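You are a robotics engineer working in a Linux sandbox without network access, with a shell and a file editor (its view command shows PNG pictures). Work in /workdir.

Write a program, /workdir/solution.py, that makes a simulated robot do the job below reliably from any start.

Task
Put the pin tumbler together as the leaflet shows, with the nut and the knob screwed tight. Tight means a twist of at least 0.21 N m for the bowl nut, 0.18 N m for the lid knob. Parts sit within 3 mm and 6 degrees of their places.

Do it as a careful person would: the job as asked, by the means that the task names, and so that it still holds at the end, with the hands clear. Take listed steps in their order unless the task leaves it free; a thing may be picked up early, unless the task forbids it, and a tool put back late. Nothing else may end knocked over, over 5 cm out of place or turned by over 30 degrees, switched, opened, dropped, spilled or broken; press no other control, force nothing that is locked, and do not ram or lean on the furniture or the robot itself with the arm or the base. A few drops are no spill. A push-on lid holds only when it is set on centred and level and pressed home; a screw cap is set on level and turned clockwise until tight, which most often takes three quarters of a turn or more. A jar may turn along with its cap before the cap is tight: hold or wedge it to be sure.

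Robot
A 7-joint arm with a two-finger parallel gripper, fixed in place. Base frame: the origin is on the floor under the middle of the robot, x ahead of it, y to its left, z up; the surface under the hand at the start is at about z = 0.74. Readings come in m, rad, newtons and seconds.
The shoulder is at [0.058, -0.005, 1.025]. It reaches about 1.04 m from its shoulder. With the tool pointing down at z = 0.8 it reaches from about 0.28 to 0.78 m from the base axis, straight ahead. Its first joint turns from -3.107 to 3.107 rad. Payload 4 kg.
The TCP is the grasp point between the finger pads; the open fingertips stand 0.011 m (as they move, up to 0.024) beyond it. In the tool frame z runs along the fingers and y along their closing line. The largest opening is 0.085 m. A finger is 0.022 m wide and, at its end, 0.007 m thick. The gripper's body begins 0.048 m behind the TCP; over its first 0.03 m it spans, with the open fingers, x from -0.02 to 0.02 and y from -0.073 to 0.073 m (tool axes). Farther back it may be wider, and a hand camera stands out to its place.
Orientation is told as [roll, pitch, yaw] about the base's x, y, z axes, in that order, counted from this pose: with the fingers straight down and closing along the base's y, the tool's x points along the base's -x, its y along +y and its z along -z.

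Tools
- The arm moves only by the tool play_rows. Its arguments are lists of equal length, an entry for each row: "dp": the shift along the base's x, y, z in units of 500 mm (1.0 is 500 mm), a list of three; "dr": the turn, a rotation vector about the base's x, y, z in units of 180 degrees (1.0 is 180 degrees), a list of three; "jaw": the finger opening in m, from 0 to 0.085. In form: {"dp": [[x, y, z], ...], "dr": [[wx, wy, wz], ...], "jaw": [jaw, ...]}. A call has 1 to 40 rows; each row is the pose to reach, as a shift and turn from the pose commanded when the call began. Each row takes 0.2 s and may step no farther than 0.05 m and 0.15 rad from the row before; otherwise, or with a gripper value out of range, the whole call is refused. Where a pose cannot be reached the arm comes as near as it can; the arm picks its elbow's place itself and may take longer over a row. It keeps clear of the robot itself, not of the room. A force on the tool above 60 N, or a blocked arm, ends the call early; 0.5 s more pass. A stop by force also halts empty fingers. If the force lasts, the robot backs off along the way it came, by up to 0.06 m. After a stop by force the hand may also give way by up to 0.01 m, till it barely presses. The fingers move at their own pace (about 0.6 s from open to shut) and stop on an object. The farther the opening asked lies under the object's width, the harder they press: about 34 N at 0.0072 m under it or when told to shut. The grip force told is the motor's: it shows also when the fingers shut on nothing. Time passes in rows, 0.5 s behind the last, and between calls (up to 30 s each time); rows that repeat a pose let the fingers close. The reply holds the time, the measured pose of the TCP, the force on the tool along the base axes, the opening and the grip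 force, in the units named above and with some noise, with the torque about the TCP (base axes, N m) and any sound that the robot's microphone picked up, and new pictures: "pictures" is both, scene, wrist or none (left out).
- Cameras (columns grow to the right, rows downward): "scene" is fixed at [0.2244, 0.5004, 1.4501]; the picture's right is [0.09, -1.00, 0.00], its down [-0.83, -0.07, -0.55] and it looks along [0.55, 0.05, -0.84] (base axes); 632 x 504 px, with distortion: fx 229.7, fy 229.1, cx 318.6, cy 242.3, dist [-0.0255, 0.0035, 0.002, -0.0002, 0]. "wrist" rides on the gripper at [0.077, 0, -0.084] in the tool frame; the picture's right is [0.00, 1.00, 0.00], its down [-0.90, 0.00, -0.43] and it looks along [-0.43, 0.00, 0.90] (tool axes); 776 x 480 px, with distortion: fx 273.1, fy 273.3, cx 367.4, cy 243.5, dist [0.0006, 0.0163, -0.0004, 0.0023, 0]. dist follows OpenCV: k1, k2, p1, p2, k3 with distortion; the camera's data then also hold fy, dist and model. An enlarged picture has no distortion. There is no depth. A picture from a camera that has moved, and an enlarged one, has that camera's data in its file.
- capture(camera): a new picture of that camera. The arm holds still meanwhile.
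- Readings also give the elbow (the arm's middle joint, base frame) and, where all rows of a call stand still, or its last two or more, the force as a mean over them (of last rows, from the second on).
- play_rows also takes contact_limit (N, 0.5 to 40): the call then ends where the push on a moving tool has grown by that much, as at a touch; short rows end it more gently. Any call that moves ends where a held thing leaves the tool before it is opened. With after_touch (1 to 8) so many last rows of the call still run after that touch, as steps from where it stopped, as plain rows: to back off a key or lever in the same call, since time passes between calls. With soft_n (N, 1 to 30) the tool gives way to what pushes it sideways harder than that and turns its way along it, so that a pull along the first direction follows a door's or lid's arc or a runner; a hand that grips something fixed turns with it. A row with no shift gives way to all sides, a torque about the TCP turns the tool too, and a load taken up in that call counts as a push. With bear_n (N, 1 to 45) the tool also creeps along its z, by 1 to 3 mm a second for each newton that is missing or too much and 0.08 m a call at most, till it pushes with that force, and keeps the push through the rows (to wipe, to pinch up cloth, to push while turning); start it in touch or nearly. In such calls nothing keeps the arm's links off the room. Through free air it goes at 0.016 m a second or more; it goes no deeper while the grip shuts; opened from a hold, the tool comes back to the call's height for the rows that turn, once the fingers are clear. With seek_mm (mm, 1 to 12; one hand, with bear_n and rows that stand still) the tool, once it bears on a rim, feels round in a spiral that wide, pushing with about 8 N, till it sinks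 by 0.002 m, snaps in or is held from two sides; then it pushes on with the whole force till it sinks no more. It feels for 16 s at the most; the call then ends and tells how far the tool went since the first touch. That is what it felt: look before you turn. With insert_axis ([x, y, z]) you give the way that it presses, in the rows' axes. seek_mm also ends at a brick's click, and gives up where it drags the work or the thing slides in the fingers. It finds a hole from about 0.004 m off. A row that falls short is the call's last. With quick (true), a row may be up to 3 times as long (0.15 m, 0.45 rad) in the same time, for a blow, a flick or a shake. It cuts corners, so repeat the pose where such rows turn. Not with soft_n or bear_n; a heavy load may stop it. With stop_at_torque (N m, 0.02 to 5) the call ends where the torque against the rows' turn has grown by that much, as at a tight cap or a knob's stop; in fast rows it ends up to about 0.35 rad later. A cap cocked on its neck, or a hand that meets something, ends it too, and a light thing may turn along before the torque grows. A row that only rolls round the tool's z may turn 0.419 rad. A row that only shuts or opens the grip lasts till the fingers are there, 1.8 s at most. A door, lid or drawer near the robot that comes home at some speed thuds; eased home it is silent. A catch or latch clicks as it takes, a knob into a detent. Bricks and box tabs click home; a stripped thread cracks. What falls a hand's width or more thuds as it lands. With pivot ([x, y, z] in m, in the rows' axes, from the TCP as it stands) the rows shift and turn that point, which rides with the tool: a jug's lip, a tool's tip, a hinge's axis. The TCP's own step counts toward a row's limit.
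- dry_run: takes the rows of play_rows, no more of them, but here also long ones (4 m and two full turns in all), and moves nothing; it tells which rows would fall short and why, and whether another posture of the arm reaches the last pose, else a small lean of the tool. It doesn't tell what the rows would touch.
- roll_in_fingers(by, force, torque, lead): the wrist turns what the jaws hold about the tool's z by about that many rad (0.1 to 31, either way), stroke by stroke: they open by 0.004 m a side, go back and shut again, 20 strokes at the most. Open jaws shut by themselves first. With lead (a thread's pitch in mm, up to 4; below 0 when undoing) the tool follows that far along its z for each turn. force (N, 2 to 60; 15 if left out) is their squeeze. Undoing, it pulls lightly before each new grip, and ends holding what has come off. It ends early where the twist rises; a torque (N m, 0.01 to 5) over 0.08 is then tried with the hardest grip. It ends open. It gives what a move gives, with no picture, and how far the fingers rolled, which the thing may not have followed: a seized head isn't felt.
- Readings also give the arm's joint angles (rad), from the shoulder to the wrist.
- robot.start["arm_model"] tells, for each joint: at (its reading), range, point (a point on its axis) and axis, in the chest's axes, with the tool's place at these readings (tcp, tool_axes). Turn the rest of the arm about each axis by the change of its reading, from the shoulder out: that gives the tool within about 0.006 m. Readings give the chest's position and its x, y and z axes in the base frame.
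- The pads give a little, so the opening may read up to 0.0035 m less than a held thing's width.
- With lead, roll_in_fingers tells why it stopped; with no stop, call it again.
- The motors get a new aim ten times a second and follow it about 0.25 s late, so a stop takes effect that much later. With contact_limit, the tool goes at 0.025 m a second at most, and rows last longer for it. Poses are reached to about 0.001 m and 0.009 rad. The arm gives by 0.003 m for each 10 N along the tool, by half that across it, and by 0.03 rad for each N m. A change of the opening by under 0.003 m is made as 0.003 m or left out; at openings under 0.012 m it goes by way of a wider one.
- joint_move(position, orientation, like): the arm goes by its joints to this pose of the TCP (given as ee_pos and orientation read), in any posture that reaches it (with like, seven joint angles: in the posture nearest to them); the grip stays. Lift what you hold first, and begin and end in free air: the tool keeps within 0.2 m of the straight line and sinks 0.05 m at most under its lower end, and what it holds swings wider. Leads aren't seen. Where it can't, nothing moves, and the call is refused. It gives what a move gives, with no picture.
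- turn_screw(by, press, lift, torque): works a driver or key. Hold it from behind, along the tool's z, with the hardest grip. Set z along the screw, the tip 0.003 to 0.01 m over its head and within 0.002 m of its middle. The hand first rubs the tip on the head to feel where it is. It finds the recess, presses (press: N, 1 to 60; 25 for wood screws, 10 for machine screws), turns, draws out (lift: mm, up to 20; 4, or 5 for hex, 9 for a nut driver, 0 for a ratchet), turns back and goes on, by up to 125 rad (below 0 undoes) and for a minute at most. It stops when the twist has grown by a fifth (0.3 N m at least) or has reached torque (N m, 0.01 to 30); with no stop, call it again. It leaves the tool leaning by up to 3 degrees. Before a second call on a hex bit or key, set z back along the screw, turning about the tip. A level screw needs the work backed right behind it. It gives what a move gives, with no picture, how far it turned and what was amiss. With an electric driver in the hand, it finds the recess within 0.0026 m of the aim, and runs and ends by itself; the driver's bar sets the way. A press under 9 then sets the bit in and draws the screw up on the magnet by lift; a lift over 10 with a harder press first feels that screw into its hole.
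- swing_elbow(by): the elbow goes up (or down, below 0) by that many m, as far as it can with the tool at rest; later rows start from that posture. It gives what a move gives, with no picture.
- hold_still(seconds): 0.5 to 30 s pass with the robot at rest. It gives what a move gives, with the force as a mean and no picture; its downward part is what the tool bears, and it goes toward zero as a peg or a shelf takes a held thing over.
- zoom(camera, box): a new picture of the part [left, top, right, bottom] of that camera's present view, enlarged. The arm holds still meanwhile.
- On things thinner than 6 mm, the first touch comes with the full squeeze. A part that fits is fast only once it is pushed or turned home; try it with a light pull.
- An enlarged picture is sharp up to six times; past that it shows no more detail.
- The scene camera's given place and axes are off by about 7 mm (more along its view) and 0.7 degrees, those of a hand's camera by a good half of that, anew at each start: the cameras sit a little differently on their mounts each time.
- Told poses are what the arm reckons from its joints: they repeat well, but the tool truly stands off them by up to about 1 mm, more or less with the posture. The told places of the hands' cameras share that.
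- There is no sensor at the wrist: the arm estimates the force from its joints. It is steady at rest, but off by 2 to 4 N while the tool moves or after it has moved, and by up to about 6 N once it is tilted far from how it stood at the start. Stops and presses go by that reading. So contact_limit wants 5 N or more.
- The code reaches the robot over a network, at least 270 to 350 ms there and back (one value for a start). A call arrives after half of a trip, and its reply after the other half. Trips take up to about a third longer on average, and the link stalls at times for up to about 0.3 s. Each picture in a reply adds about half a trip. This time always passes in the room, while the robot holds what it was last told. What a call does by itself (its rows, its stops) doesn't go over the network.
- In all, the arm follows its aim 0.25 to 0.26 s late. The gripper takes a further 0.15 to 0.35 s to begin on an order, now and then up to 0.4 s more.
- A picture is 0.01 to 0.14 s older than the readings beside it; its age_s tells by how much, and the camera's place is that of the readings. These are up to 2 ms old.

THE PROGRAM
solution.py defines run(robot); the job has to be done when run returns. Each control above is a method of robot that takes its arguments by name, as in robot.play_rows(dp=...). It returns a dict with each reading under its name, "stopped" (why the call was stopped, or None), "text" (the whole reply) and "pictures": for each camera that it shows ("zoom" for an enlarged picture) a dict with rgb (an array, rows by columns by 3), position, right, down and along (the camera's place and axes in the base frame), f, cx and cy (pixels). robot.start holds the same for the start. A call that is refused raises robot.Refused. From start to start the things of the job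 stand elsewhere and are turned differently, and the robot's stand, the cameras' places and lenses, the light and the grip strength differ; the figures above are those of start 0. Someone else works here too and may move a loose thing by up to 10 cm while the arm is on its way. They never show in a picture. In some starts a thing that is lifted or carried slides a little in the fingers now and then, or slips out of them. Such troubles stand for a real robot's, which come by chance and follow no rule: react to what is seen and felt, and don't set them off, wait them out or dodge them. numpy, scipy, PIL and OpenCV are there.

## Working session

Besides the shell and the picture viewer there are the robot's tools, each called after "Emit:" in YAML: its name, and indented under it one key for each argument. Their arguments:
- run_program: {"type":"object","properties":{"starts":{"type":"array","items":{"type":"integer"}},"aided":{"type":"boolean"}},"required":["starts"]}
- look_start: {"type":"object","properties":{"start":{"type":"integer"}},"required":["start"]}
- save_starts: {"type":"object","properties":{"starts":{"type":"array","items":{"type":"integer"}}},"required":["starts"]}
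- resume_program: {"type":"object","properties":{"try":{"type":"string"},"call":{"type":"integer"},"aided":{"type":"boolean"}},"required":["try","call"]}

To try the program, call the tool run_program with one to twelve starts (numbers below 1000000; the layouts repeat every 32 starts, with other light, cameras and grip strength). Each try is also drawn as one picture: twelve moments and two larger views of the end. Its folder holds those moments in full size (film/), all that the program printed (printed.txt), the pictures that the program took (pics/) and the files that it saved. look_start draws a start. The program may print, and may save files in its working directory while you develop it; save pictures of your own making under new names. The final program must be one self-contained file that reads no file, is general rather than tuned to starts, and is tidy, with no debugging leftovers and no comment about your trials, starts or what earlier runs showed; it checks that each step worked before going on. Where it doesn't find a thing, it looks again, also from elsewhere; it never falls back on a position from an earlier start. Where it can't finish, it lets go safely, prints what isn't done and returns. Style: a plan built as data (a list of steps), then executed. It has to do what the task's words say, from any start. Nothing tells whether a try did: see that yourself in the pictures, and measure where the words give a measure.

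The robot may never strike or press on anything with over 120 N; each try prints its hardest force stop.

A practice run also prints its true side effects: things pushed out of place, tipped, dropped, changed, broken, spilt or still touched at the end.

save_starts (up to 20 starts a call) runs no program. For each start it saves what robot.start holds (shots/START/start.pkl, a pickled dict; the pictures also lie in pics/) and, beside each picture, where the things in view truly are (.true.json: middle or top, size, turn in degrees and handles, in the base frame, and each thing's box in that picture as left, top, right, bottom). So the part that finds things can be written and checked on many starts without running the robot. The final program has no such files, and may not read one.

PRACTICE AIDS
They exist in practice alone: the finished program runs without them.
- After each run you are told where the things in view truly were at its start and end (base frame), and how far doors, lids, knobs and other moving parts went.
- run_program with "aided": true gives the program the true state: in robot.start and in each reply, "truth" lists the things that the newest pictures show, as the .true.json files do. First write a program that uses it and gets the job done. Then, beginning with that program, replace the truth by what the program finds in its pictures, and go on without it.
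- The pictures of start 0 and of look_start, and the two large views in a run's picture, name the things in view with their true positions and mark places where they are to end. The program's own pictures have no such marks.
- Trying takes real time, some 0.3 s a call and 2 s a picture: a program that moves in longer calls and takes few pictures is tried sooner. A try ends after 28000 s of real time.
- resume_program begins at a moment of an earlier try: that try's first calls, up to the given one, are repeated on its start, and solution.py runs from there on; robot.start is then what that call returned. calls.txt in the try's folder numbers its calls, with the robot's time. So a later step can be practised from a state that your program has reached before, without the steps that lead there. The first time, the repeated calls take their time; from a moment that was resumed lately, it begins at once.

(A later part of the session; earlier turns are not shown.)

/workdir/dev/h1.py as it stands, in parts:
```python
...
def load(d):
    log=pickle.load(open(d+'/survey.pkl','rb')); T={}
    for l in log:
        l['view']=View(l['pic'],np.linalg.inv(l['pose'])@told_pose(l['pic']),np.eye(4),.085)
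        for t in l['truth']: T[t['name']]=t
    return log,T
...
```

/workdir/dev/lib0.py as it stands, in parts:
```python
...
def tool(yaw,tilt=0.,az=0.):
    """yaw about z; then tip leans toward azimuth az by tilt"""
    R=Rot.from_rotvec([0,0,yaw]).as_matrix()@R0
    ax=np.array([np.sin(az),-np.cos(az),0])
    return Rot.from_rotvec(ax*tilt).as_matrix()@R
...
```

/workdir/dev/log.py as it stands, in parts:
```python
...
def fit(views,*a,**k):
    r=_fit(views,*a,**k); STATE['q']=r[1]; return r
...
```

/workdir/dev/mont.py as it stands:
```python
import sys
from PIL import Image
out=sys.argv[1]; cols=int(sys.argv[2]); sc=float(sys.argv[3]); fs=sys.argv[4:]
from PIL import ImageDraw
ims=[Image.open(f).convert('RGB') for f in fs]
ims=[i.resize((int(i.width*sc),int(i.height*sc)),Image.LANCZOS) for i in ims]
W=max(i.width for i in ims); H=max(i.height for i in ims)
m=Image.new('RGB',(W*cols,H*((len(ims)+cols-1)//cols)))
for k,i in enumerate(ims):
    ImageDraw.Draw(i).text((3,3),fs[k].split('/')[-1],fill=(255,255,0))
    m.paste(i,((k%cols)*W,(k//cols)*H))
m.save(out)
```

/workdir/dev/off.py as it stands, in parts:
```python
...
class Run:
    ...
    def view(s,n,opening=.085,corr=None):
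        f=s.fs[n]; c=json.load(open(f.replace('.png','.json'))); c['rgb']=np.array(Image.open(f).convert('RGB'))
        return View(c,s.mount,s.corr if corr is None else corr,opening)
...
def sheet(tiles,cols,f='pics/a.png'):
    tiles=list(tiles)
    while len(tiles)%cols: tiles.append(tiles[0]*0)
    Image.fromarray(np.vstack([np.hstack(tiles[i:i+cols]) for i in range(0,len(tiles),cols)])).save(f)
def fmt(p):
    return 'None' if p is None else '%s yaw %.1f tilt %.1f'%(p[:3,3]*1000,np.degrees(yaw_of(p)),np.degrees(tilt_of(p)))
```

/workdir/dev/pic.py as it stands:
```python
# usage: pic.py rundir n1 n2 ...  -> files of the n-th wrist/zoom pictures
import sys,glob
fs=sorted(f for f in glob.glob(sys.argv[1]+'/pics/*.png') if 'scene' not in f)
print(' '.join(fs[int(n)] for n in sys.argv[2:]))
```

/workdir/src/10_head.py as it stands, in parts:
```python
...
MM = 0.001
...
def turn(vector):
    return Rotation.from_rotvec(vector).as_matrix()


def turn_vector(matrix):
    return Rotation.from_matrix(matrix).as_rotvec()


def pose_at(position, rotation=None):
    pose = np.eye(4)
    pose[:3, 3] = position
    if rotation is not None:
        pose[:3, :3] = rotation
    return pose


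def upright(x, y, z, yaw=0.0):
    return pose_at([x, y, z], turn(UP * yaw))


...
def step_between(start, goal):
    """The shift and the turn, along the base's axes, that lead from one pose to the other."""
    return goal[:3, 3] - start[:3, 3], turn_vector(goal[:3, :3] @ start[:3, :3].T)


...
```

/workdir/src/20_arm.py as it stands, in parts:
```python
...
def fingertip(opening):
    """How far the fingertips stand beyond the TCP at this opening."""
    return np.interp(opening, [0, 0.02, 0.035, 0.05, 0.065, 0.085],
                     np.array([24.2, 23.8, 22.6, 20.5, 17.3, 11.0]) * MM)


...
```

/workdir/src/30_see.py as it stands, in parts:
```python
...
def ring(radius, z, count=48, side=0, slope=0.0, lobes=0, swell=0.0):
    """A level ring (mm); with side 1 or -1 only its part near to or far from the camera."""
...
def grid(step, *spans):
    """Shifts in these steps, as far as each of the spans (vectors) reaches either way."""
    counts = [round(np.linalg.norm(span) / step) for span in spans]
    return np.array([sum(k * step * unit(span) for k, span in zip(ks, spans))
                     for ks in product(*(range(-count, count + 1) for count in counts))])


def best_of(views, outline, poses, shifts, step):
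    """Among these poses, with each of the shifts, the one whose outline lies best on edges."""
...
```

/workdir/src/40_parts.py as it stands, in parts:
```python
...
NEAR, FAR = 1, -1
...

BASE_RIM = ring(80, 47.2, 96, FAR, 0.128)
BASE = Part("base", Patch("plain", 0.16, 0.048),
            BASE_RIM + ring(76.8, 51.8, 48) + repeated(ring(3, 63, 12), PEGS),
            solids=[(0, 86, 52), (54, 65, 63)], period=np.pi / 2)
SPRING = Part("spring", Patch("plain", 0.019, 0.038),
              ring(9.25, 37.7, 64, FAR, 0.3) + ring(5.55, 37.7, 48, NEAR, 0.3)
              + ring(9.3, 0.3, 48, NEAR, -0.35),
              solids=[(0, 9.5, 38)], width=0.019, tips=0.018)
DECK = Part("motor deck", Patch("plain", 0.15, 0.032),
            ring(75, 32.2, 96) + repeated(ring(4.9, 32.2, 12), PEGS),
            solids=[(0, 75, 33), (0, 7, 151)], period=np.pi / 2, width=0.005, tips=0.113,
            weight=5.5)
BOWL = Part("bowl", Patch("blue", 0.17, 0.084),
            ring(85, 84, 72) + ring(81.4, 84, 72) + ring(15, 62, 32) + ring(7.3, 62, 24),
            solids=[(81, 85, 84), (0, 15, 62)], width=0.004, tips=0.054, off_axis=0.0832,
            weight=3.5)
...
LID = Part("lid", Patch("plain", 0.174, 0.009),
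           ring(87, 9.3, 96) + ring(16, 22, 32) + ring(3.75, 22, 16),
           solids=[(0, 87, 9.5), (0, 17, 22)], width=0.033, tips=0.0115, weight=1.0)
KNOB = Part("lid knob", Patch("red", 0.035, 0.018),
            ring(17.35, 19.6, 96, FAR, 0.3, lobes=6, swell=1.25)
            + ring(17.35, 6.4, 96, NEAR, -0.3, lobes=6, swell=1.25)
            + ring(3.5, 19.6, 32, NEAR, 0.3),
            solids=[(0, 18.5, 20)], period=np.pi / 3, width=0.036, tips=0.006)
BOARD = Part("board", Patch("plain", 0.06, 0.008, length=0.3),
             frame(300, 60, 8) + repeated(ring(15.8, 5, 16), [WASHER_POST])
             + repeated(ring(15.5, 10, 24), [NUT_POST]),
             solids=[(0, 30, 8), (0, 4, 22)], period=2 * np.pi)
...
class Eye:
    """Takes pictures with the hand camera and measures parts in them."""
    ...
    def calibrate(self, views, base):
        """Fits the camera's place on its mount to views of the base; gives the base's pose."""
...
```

View /workdir/pics/a.png

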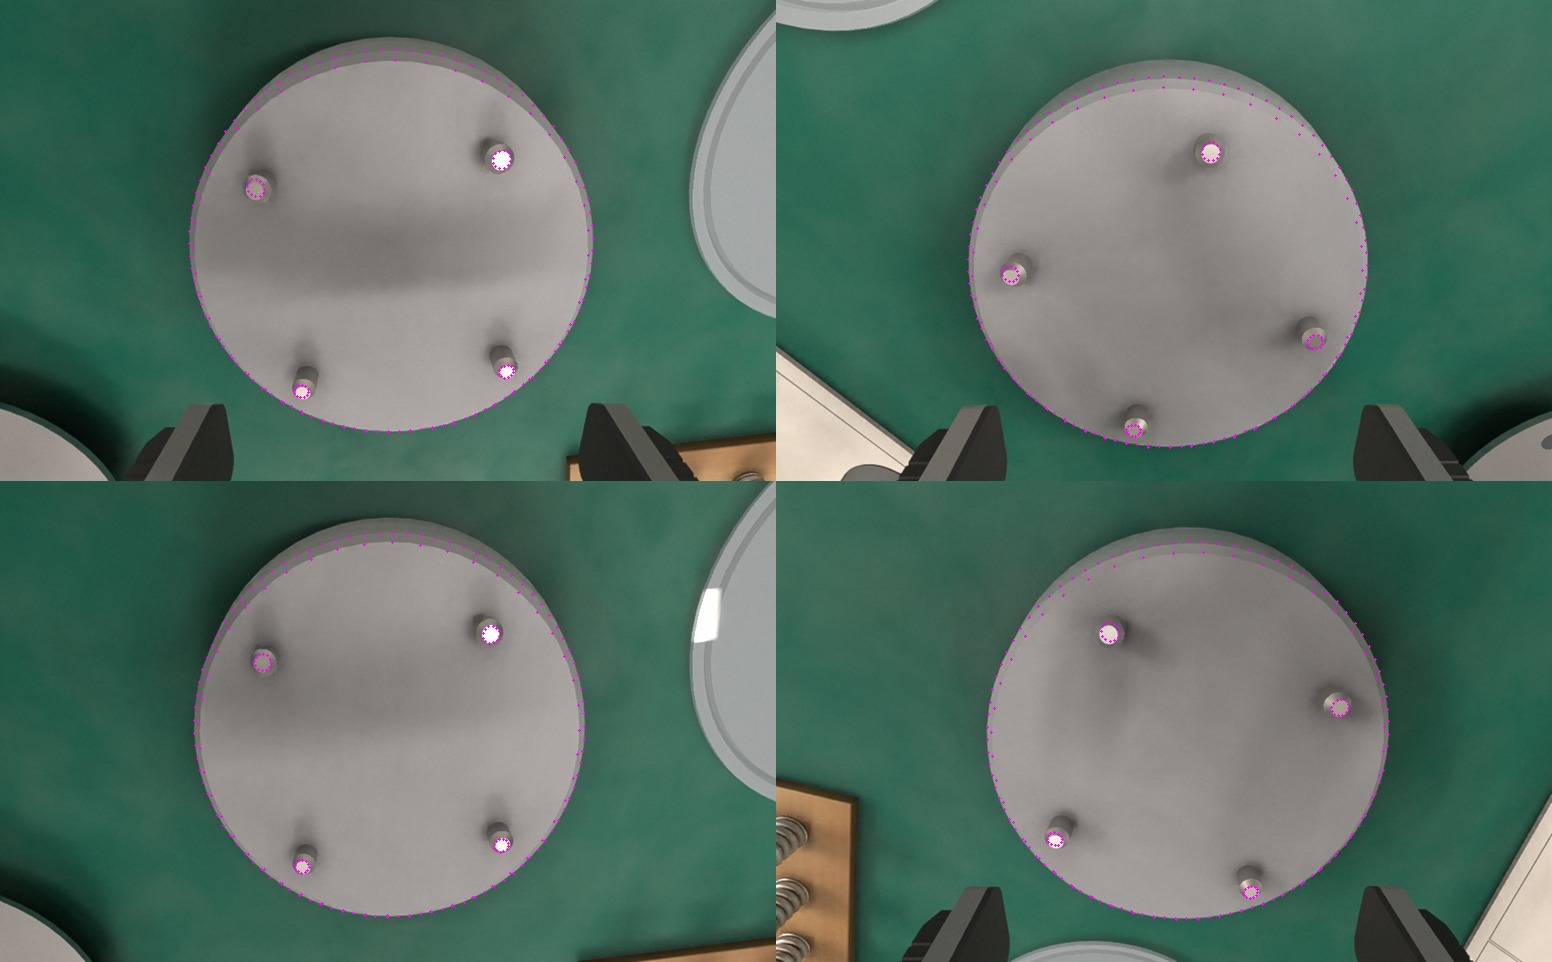

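```bash
cd /workdir && sed -i 's/BASE_RIM = ring(80, 47.2, 96, FAR, 0.128)/BASE_RIM = ring(80, 47.2, 96, FAR, -0.128)/' src/40_parts.py && cat > dev/k1.py <<'E'
exec(open('dev/off.py').read())
for d in ('013_start13','013_start3','013_start12','012_start32'):
    r=Run('runs/'+d)
    g=[l for l in r.log if 'measure' in l and 'base' in l and 'None' not in l][0]; n=int(g.split('#')[1].split()[0]); xy=[float(x)/1000 for x in g.split('[')[1].split(']')[0].split()]
    vs=[r.view(k,corr=np.eye(4)) for k in range(n+1,n+5)]
    e=Eye.__new__(Eye); e.correction=np.eye(4)
    b=e.calibrate(vs,upright(*xy))
    print(d,fmt(b),fit(vs,BASE.outline,b,[MM,MM,0,0,0,.01],(2.5,))[1],e.correction[:3,3]*1000,np.degrees(turn_vector(e.correction[:3,:3])),' old',r.corr[:3,3]*1000,np.degrees(turn_vector(r.corr[:3,:3])))
    np.save('dev/corr_%s.npy'%d,e.correction)
    for l in r.log:
        if 'measure' in l and 'None' not in l and 'spring' not in l:
            n=int(l.split('#')[1].split()[0]); name=l.split('#')[1].split(' ',1)[1].split(' q')[0]; part={p.name:p for p in (BASE,BOARD,DECK,BOWL,LID,KNOB)}[name]
            xy=[float(x)/1000 for x in l.split('[')[1].split(']')[0].split()]; yaw=np.radians(float(l.split('yaw')[1].split()[0]))
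            v=r.view(n,corr=e.correction); p,q,_=fit([v],part.outline,upright(*xy,yaw),[3*MM,3*MM,0,0,0,.03],(12,6,4,2.5,2.5)); p2,q2,_=fit([v],part.outline,p,[3*MM,3*MM,3*MM,0,0,.03])
            print('    ',name,fmt(p),'%.2f'%q,'| z free',p2[:3,3]*1000,'%.2f'%q2)
r=Run('runs/013_start3')
v=[r.view(n,.0185) for n in (14,15,16,17)]+[Run('runs/013_start13').view(n,.0185) for n in (25,26,30,31)]
sheet([cv2.resize(x.rgb[120:340,300:490],None,fx=2,fy=2,interpolation=cv2.INTER_CUBIC) for x in v],4)
E
python3 dev/k1.py
```

```text
013_start13 [580.24 410.5  740.  ] yaw -0.0 tilt 0.0 0.92 [-3.59 -3.37 -0.91] [0.22 0.04 0.04]  old [-3.25 -1.06 -0.76] [ 0.73 -0.03  0.04]
     base [580.53 410.87 740.  ] yaw 0.0 tilt 0.0 0.99 | z free [580.53 410.88 740.04] 0.98
     motor deck [327.36 496.36 740.  ] yaw 43.8 tilt 0.0 1.00 | z free [327.36 496.36 740.12] 1.00
     bowl [524.9 797.2 740. ] yaw 1.2 tilt 0.0 0.98 | z free [524.76 796.98 740.69] 0.98
     lid [750.47 263.03 740.  ] yaw -0.0 tilt 0.0 1.00 | z free [750.47 263.03 740.18] 1.00
     lid knob [824.93  81.22 740.  ] yaw 7.9 tilt 0.0 0.86 | z free [824.97  81.27 742.07] 0.91
     board [625.23 117.56 740.  ] yaw -43.6 tilt 0.0 0.99 | z free [625.23 117.55 739.81] 0.99
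013_start3 [438.25 410.44 740.  ] yaw -0.2 tilt 0.0 0.9353846153846154 [ 2.84  0.94 -2.02] [-0.58  0.13 -0.03]  old [ 2.83  0.82 -2.08] [-0.6   0.13 -0.02]
     base [437.61 410.76 740.  ] yaw -0.2 tilt 0.0 1.00 | z free [437.61 410.75 739.51] 1.00
     motor deck [155.   519.96 740.  ] yaw -9.3 tilt 0.0 1.00 | z free [155.   519.96 739.98] 1.00
     bowl [346.   784.03 740.  ] yaw -0.0 tilt 0.0 1.00 | z free [346.   784.   740.19] 1.00
     lid [641.78 248.95 740.  ] yaw 0.0 tilt 0.0 1.00 | z free [641.79 248.97 739.4 ] 1.00
     lid knob [767.97  94.29 740.  ] yaw -25.2 tilt 0.0 0.90 | z free [767.98  94.28 740.27] 0.89
     board [490.58 142.99 740.  ] yaw -44.4 tilt 0.0 0.96 | z free [490.53 143.03 739.24] 0.91
013_start12 [615.05 374.71 740.  ] yaw -0.3 tilt 0.0 0.9340490797546013 [-0.21  0.14 -3.53] [ 0.47 -0.09 -0.08]  old [-0.15  0.12 -3.58] [ 0.47 -0.1  -0.06]
     base [614.78 374.65 740.  ] yaw -0.3 tilt 0.0 1.00 | z free [614.79 374.66 739.5 ] 1.00
     motor deck [311.24 468.91 740.  ] yaw -14.3 tilt 0.0 1.00 | z free [311.24 468.91 740.22] 1.00
     bowl [486.04 619.11 740.  ] yaw -0.0 tilt 0.0 1.00 | z free [486.04 619.1  740.26] 1.00
     lid [832.94 275.04 740.  ] yaw 0.0 tilt 0.0 0.92 | z free [832.97 275.07 739.53] 0.92
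     lid knob [841.78  68.81 740.  ] yaw 0.2 tilt 0.0 0.80 | z free [841.81  68.84 742.68] 0.86
     board [616.83 159.46 740.  ] yaw -39.3 tilt 0.0 1.00 | z free [616.8  159.48 739.06] 1.00
012_start32 [544.53 374.54 740.  ] yaw -0.0 tilt 0.0 0.9512937595129376 [0.02 2.61 1.89] [0.04 0.09 0.07]  old [-0.07  2.73  1.86] [0.07 0.11 0.1 ]
     base [544.63 374.53 740.  ] yaw -0.0 tilt 0.0 1.00 | z free [544.63 374.52 739.73] 1.00
     motor deck [260.42 455.04 740.  ] yaw 35.1 tilt 0.0 1.00 | z free [260.42 455.04 739.95] 1.00
     bowl [424.62 661.2  740.  ] yaw 0.0 tilt 0.0 1.00 | z free [424.62 661.19 740.52] 1.00
     lid [705.07 234.72 740.  ] yaw 0.1 tilt 0.0 1.00 | z free [705.07 234.74 739.34] 1.00
     lid knob [756.84  21.13 740.  ] yaw 4.8 tilt 0.0 0.98 | z free [756.88  21.1  737.28] 0.98
     board [562.7  147.88 740.  ] yaw -42.8 tilt 0.0 1.00 | z free [562.79 147.78 738.9 ] 1.00
     base [547.47 371.   740.  ] yaw 0.1 tilt 0.0 1.00 | z free [547.48 370.99 739.72] 1.00
```

View /workdir/pics/a.png

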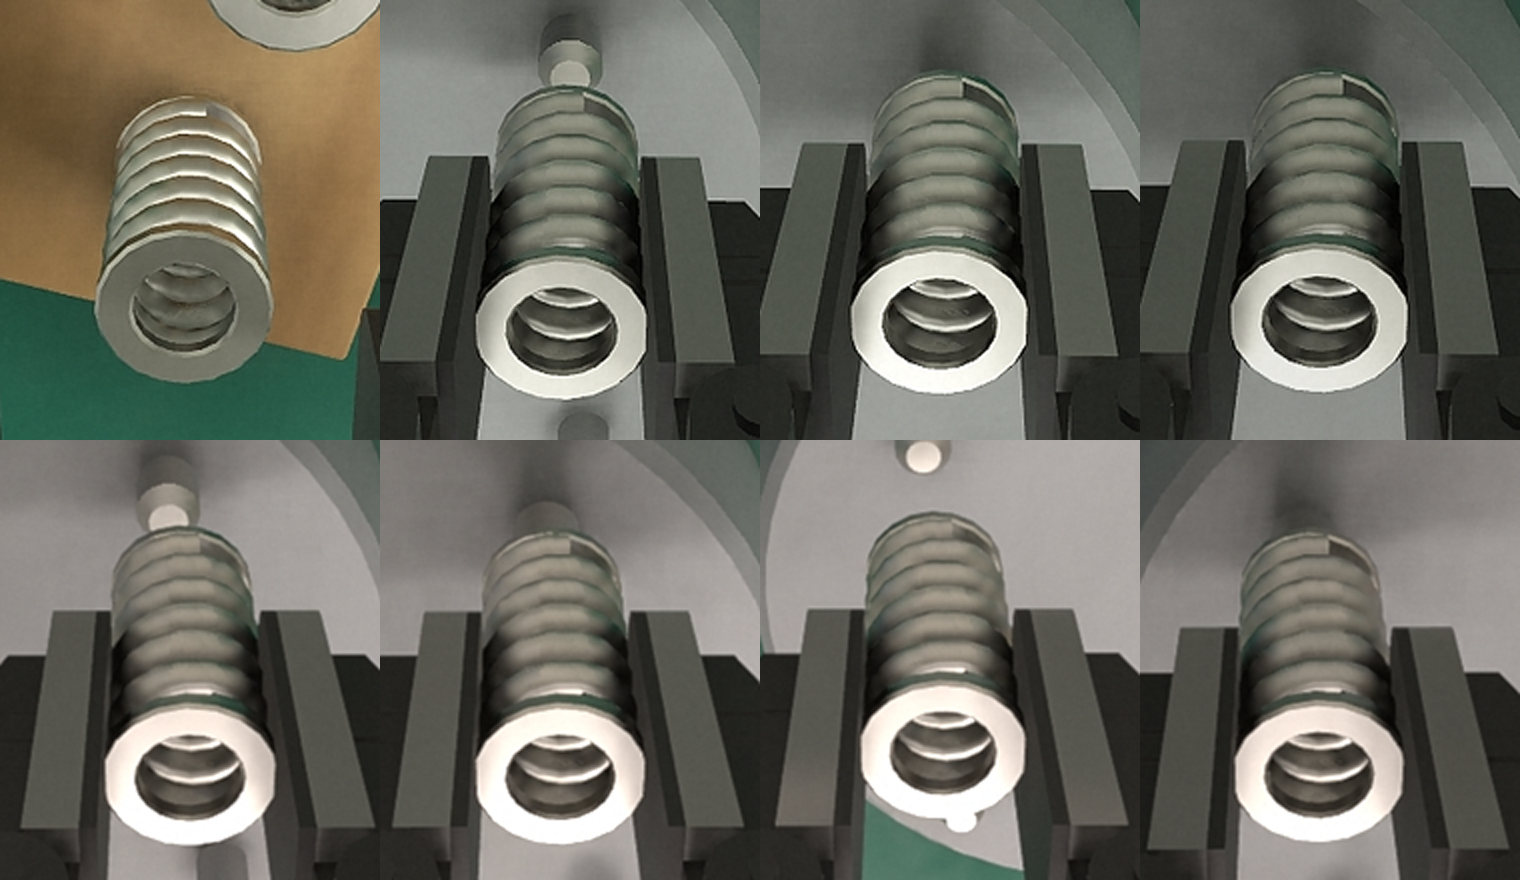

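```bash
cd /workdir && cat > dev/k2.py <<'E'
exec(open('dev/off.py').read())
data=[]
for d in ('013_start13','013_start3','013_start12'):
    r=Run('runs/'+d); corr=np.load('dev/corr_%s.npy'%d)
    for l in r.log:
        if ' held #' in l:
            n=int(l.split('#')[1].split()[0]); data.append((d[9:],n,r.view(n,.0185,corr)))
NOMH=pose_at([0,0,.018+fingertip(.019)],np.diag([1.,-1,-1]))
def est(v,o):
    pads=pose_at([0,0,fingertip(.019)-.008])
    swings=[v.tool@pads@pose_at(np.zeros(3),turn([0,s,0]))@np.linalg.inv(pads)@NOMH for s in np.linspace(-.2,.2,21)]
    a,c,z=v.tool[:3,:3].T
    p=best_of([v],o,swings,grid(.5*MM,a*2*MM,c*1*MM,z*6*MM),.5*MM)
    p,q,_=fit([v],o,p,[2*MM,2*MM,3*MM,.05,.05,0],(4,2.5,2.5))
    h=np.linalg.inv(v.tool)@p; s,t=step_between(NOMH,h)
    return np.array([q,*(s*1000),*np.degrees(t[:2])]),p
foot=ring(9.3,.3,48,NEAR,-.35)
V={'A':SPRING.outline,'B':ring(9.15,37.9,64)+ring(5.65,37.9,40)+foot,'C':ring(9.15,37.9,64)+ring(5.65,37.9,40)}
if __name__=='__main__':
  for d,n,v in data:
    print(d,n,' | '.join(str(est(v,o)[0][[0,1,3,5]]) for o in V.values()))
E
python3 dev/k2.py
```

```text
13 25 [ 1.    1.98 -0.11 -0.11] | [ 0.99  0.29  1.27 -0.76] | [ 1.   -0.56  1.78 -1.37]
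13 26 [ 0.86 -5.74  4.19 -5.9 ] | [ 0.88 -5.43  3.67 -6.21] | [ 1.   -0.6   1.77 -1.47]
13 27 [ 0.97  0.85  0.64 -0.81] | [ 0.99  0.73  0.97 -0.48] | [ 1.   -1.32  2.2  -1.94]
13 30 [0.94 1.79 3.85 0.19] | [0.98 1.7  4.11 0.47] | [ 0.98 -0.33  5.38 -0.98]
13 31 [ 0.95  0.65  4.54 -0.7 ] | [ 1.    0.52  4.88 -0.34] | [ 1.   -0.63  5.62 -1.14]
13 32 [ 0.75 -5.66  7.89 -5.79] | [ 0.99  0.42  4.96 -0.38] | [ 1.    0.49  4.94 -0.29]
13 33 [ 0.85 -6.2   7.57 -7.47] | [ 0.79 -5.76  6.66 -7.93] | [ 1.   -0.79  5.08 -2.58]
13 34 [ 0.85 -5.23  5.74 -9.59] | [ 0.87 -4.71  5.01 -9.74] | [ 0.85 -1.52  3.66 -6.87]
13 35 [ 0.87 -4.87  5.48 -9.32] | [ 0.9  -4.91  5.18 -9.71] | [ 0.89 -1.88  3.97 -6.89]
13 36 [ 0.87 -4.86  5.5  -9.34] | [ 0.88 -5.02  5.15 -9.97] | [ 0.87 -1.87  3.93 -6.99]
13 37 [ 0.87 -4.48  5.13 -9.48] | [ 0.85 -3.76  4.33 -9.47] | [ 0.84 -2.35  3.91 -7.94]
13 38 [  0.92  -4.4    4.37 -11.11] | [  0.72  -3.83   3.15 -12.04] | [  0.72  -3.83   3.15 -12.04]
13 39 [  0.87  -4.49   4.3  -11.34] | [  0.79  -3.99   3.23 -12.15] | [  0.79  -3.99   3.23 -12.15]
13 40 [  0.89  -4.6    4.3  -11.48] | [  0.77  -4.15   3.26 -12.28] | [  0.77  -4.15   3.26 -12.28]
13 41 [  0.9   -4.51   4.19 -11.52] | [  0.84  -3.81   3.18 -11.92] | [  0.84  -3.81   3.18 -11.92]
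13 42 [  0.89  -3.48   3.   -12.57] | [  0.76  -3.23   2.59 -12.85] | [  0.76  -3.23   2.59 -12.85]
13 43 [  0.83  -3.2    2.62 -12.67] | [  0.89  -3.2    2.39 -12.97] | [  0.89  -3.2    2.39 -12.97]
13 44 [  0.85  -3.25   2.53 -12.81] | [  0.89  -3.07   2.05 -13.21] | [  0.89  -3.07   2.05 -13.21]
13 45 [  0.86  -3.27   2.46 -12.88] | [  0.87  -3.09   1.96 -13.25] | [  0.87  -3.09   1.96 -13.25]
13 46 [  0.86  -2.88   2.06 -13.58] | [  0.86  -3.01   2.12 -13.77] | [  0.86  -3.01   2.12 -13.77]
3 15 [ 0.92  0.55 -0.53 -0.13] | [ 0.88 -2.26  1.22 -2.1 ] | [ 0.78 -3.16  1.67 -2.93]
3 16 [ 0.89 -0.59  0.14 -1.03] | [ 0.98 -0.79  0.63 -0.52] | [ 0.98 -0.6   0.52 -0.37]
3 17 [ 0.89 -0.54  0.07 -1.06] | [ 0.99 -0.75  0.57 -0.53] | [ 0.99 -0.63  0.53 -0.41]
3 18 [ 0.83 -5.83  2.53 -6.39] | [ 0.79 -5.41  1.7  -6.82] | [ 0.89 -2.91  1.2  -3.68]
3 19 [ 0.84 -5.7   2.46 -6.31] | [ 0.84 -5.37  1.86 -6.51] | [ 0.96 -2.75  1.21 -3.38]
3 20 [ 0.85 -5.8   2.54 -6.35] | [ 0.78 -5.45  1.89 -6.58] | [ 0.93 -2.69  1.2  -3.33]
3 21 [ 0.84 -5.89  2.57 -6.43] | [ 0.81 -5.53  1.92 -6.65] | [ 1.   -1.31  0.38 -2.27]
3 22 [ 0.83 -5.82  2.13 -7.32] | [ 0.8  -5.12  1.36 -7.25] | [ 0.84 -3.5   0.97 -5.34]
3 23 [ 0.83 -5.91  2.19 -7.4 ] | [ 0.83 -4.81  1.24 -7.  ] | [ 0.99 -2.18  0.52 -3.9 ]
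3 24 [ 0.84 -6.04  2.21 -7.54] | [ 0.85 -4.82  1.22 -7.02] | [ 0.97 -2.24  0.5  -4.02]
3 25 [ 0.84 -6.03  2.2  -7.55] | [ 0.85 -4.82  1.21 -7.02] | [ 0.99 -2.2   0.5  -3.93]
3 26 [ 0.84 -3.67  0.91 -6.02] | [ 0.78 -3.55  0.66 -6.14] | [ 0.82 -2.97  0.43 -5.56]
3 27 [ 0.84 -3.66  0.87 -6.08] | [ 0.82 -3.52  0.73 -6.01] | [ 0.79 -3.78  0.85 -6.24]
3 28 [ 0.76 -5.72  1.85 -7.86] | [ 0.83 -3.56  0.79 -6.  ] | [ 0.88 -2.87  0.53 -5.28]
3 29 [ 0.84 -2.01  0.08 -4.64] | [ 0.78 -3.53  0.73 -6.05] | [ 0.76 -3.78  0.82 -6.28]
3 30 [ 0.81 -5.71  1.84 -7.83] | [ 0.79 -4.8   1.34 -7.05] | [ 0.87 -3.8   1.03 -5.96]
12 28 [ 0.89 -4.17  1.76 -5.29] | [ 0.94 -6.02  1.95 -7.74] | [ 0.89 -2.49  0.77 -4.03]
12 29 [ 0.81 -4.4   1.76 -5.61] | [ 0.88 -5.06  1.81 -6.46] | [ 1.   -3.52  1.49 -4.55]
12 30 [ 0.83 -4.41  1.72 -5.66] | [ 0.93 -5.93  1.93 -7.58] | [ 1.   -3.26  1.29 -4.39]
12 31 [ 0.87 -3.96  1.32 -5.84] | [ 0.83 -5.16  1.64 -7.14] | [ 1.   -4.05  1.48 -5.68]
12 32 [ 0.89 -4.23  1.52 -5.98] | [ 0.86 -5.11  1.61 -7.15] | [ 0.9  -4.38  1.48 -6.21]
12 33 [ 0.87 -4.02  1.31 -5.94] | [ 0.99 -3.98  1.36 -5.73] | [ 0.99 -3.85  1.32 -5.59]
12 34 [ 0.86 -4.23  1.49 -6.01] | [ 0.87 -5.46  1.68 -7.55] | [ 0.88 -4.48  1.44 -6.43]
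12 35 [ 0.87 -4.    1.28 -5.94] | [ 0.98 -3.97  1.32 -5.75] | [ 0.98 -2.83  0.73 -4.83]
12 36 [ 0.89 -4.24  1.51 -6.01] | [ 0.89 -5.22  1.56 -7.39] | [ 0.9  -4.39  1.47 -6.23]
12 37 [ 0.89 -3.98  1.33 -5.84] | [ 0.85 -5.31  1.64 -7.38] | [ 1.   -4.08  1.5  -5.69]
12 38 [ 0.89 -3.95  1.25 -5.87] | [ 0.86 -5.86  1.82 -7.92] | [ 0.95 -4.24  1.4  -6.05]
12 39 [ 0.87 -4.5   1.16 -7.26] | [ 0.86 -4.75  1.09 -7.67] | [ 0.86 -4.75  1.09 -7.67]
12 40 [ 0.85 -4.51  1.19 -7.27] | [ 0.85 -4.48  1.02 -7.39] | [ 0.85 -4.78  1.12 -7.69]
12 41 [ 0.85 -4.38  1.12 -7.15] | [ 0.83 -5.61  1.41 -8.54] | [ 0.88 -4.46  1.12 -7.23]
12 42 [ 0.85 -4.37  1.08 -7.19] | [ 0.85 -5.01  1.24 -7.88] | [ 0.85 -5.01  1.24 -7.88]
12 43 [ 0.87 -4.48  1.27 -7.13] | [ 0.86 -4.47  1.09 -7.31] | [ 0.86 -4.11  0.98 -6.92]
```

```bash
cd /workdir && grep -v '   arm' runs/013_start12/log.txt | grep -v CORR | cut -c1-160 | head -34; sed -n '/STEP find bowl/,/STEP find lid/p' runs/013_start13/log.txt | cut -c1-120 | head -12; python3 dev/mont.py pics/a.png 3 0.6 $(python3 dev/pic.py runs/013_start12 1 2 3 4 5) $(python3 dev/pic.py runs/013_start13 11)
```

```text
   0.0 STEP survey
  15.6 STEP find base
  19.5  measure #4 base q 0.53 None off None cpu 0.2
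  23.0  measure #5 base q 0.24 None off None cpu 0.2
  30.2  measure #7 base q 0.30 None off None cpu 0.2
  38.4  measure #9 base q 0.24 None off None cpu 0.2
  46.9  measure #11 base q 0.20 None off None cpu 0.2
  56.2  measure #13 base q 0.22 None off None cpu 0.2
  63.8  measure #15 base q 0.28 None off None cpu 0.1
  67.1  measure #16 base q 0.55 [613.59 373.1  740.  ] yaw -0 tilt 0.0 off [-0.11  6.    0.  ] cpu 0.1
  67.1 STEP calibrate base
  84.3  calibrated q 0.93 [615.04 374.72 740.  ] yaw -0 tilt 0.0 [-0.15  0.12 -3.58] [ 0.47 -0.1  -0.06]
  84.3 STEP find motor deck
  91.6  measure #21 motor deck q 0.30 None off None cpu 0.2
  96.2  measure #22 motor deck q 1.00 [311.2  468.94 740.  ] yaw -14 tilt 0.0 off [0.65 1.52 0.  ] cpu 0.1
  96.2 STEP find bowl
  99.8  measure #23 bowl q 1.00 [486.02 619.14 740.  ] yaw 0 tilt 0.0 off [1.46 1.71 0.  ] cpu 0.1
  99.8 STEP find lid
 104.8  measure #24 lid q 0.92 [832.93 275.1  740.  ] yaw 0 tilt 0.0 off [ 0.38 -0.33  0.  ] cpu 0.1
 104.8 STEP find lid knob
 109.0  measure #25 lid knob q 0.80 [841.78  68.86 740.  ] yaw 0 tilt 0.0 off [3.23 0.44 0.  ] cpu 0.2
 109.0 STEP find board
 113.8  measure #26 board q 1.00 [616.82 159.52 740.  ] yaw -39 tilt 0.0 off [ 3.27 -1.9   0.  ] cpu 0.2
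 113.8 STEP put spring 1
 118.9  measure #27 spring q 0.85 [519.77 238.24 748.  ] yaw -39 tilt 0.0 off [-0.39 -0.53  0.  ] cpu 0.1
 134.0  held #28 spring q 0.84 [670.79 371.59 820.66] yaw 17 tilt 4.3 change(tool) [-5.08  0.31  2.28] [-0.03 -4.45 -0.  ] cpu 0.3
 136.3  held #29 spring q 0.82 [674.3  374.18 806.79] yaw 17 tilt 0.2 change(tool) [-0.11  0.04  0.08] [-0.14 -0.04 -0.01] cpu 0.3
 138.8  held #30 spring q 0.84 [674.94 374.83 800.45] yaw 17 tilt 0.2 change(tool) [ 0.06  0.04 -0.06] [-0.07  0.05 -0.01] cpu 0.3
 141.2  held #31 spring q 0.88 [676.52 376.02 801.94] yaw 17 tilt 1.2 change(tool) [ 2.21 -0.17 -1.42] [0.32 1.11 0.04] cpu 0.3
 141.2 TROUBLE the spring does not go down to its place
 145.6  held #32 spring q 0.84 [671.36 372.65 820.22] yaw 17 tilt 2.0 change(tool) [-2.67  0.06  1.54] [-0.15 -1.91 -0.02] cpu 0.3
 152.0  held #33 spring q 0.86 [676.41 375.5  808.65] yaw 17 tilt 1.7 change(tool) [ 2.69  0.08 -1.54] [-0.07  1.99 -0.  ] cpu 0.3
 154.0  held #34 spring q 0.83 [672.4  372.85 804.77] yaw 17 tilt 2.0 change(tool) [-2.7  -0.01  1.48] [-0.06 -2.01 -0.01] cpu 0.3
 158.2  held #35 spring q 0.84 [676.47 375.63 808.7 ] yaw 17 tilt 2.0 change(tool) [ 2.72 -0.   -1.52] [0.   2.01 0.  ] cpu 0.3
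  47.6 STEP find bowl
  51.2    arm [ 382.4  694.4 1029.4] lean 25 tw -0.0 F [0.5, -0.1, -1.6] op 85.3 q [-0.54  0.5   1.21 -0.18] miss [-1.32
  52.2    arm [ 383.8  695.2 1031.1] lean 25 tw -0.0 F [-0.5, 0.1, -0.9] op 85.3 q [-0.54  0.5   1.21 -0.18] miss [0.08 
  55.6    arm [ 444.6  663.4 1030.5] lean 25 tw 0.0 F [-0.6, 1.3, 0.0] op 85.3 q [-0.53  0.49  1.22 -0.16] miss [ 0.13  
  55.6  measure #11 bowl q 0.51 None off None cpu 0.1
  61.1    arm [ 800.4  198.5 1030.1] lean 25 tw -0.0 F [-1.9, -0.9, -0.6] op 85.3 q [-0.35  0.32  1.2  -0.11] miss [-0.0
  65.6    arm [ 538.7 -193.1 1030.8] lean 25 tw 0.0 F [-1.9, -1.3, -2.5] op 85.3 q [-0.2   0.07  0.72 -0.06] miss [-0.34
  73.3    arm [ -12.2  511.5 1030.6] lean 25 tw 0.0 F [1.1, 1.2, -0.6] op 85.3 q [-0.83  0.43  0.78 -0.37] miss [-0.19 -
  78.9    arm [ 572.3   71.5 1030.6] lean 25 tw -0.0 F [-0.4, 0.6, 0.2] op 85.3 q [-0.14  0.05  0.73 -0.05] miss [ 0.74 
  82.4    arm [ 467.   318.4 1030.4] lean 25 tw -0.0 F [-1.0, 0.0, 0.3] op 85.3 q [-0.35  0.16  0.74 -0.14] miss [-0.06 
  86.2    arm [ 468.6  648.5 1030.2] lean 25 tw 0.0 F [-1.7, 0.5, 0.5] op 85.3 q [-0.36  0.34  1.19 -0.12] miss [-0.24 -
  86.2  measure #17 bowl q 0.12 None off None cpu 0.1
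```

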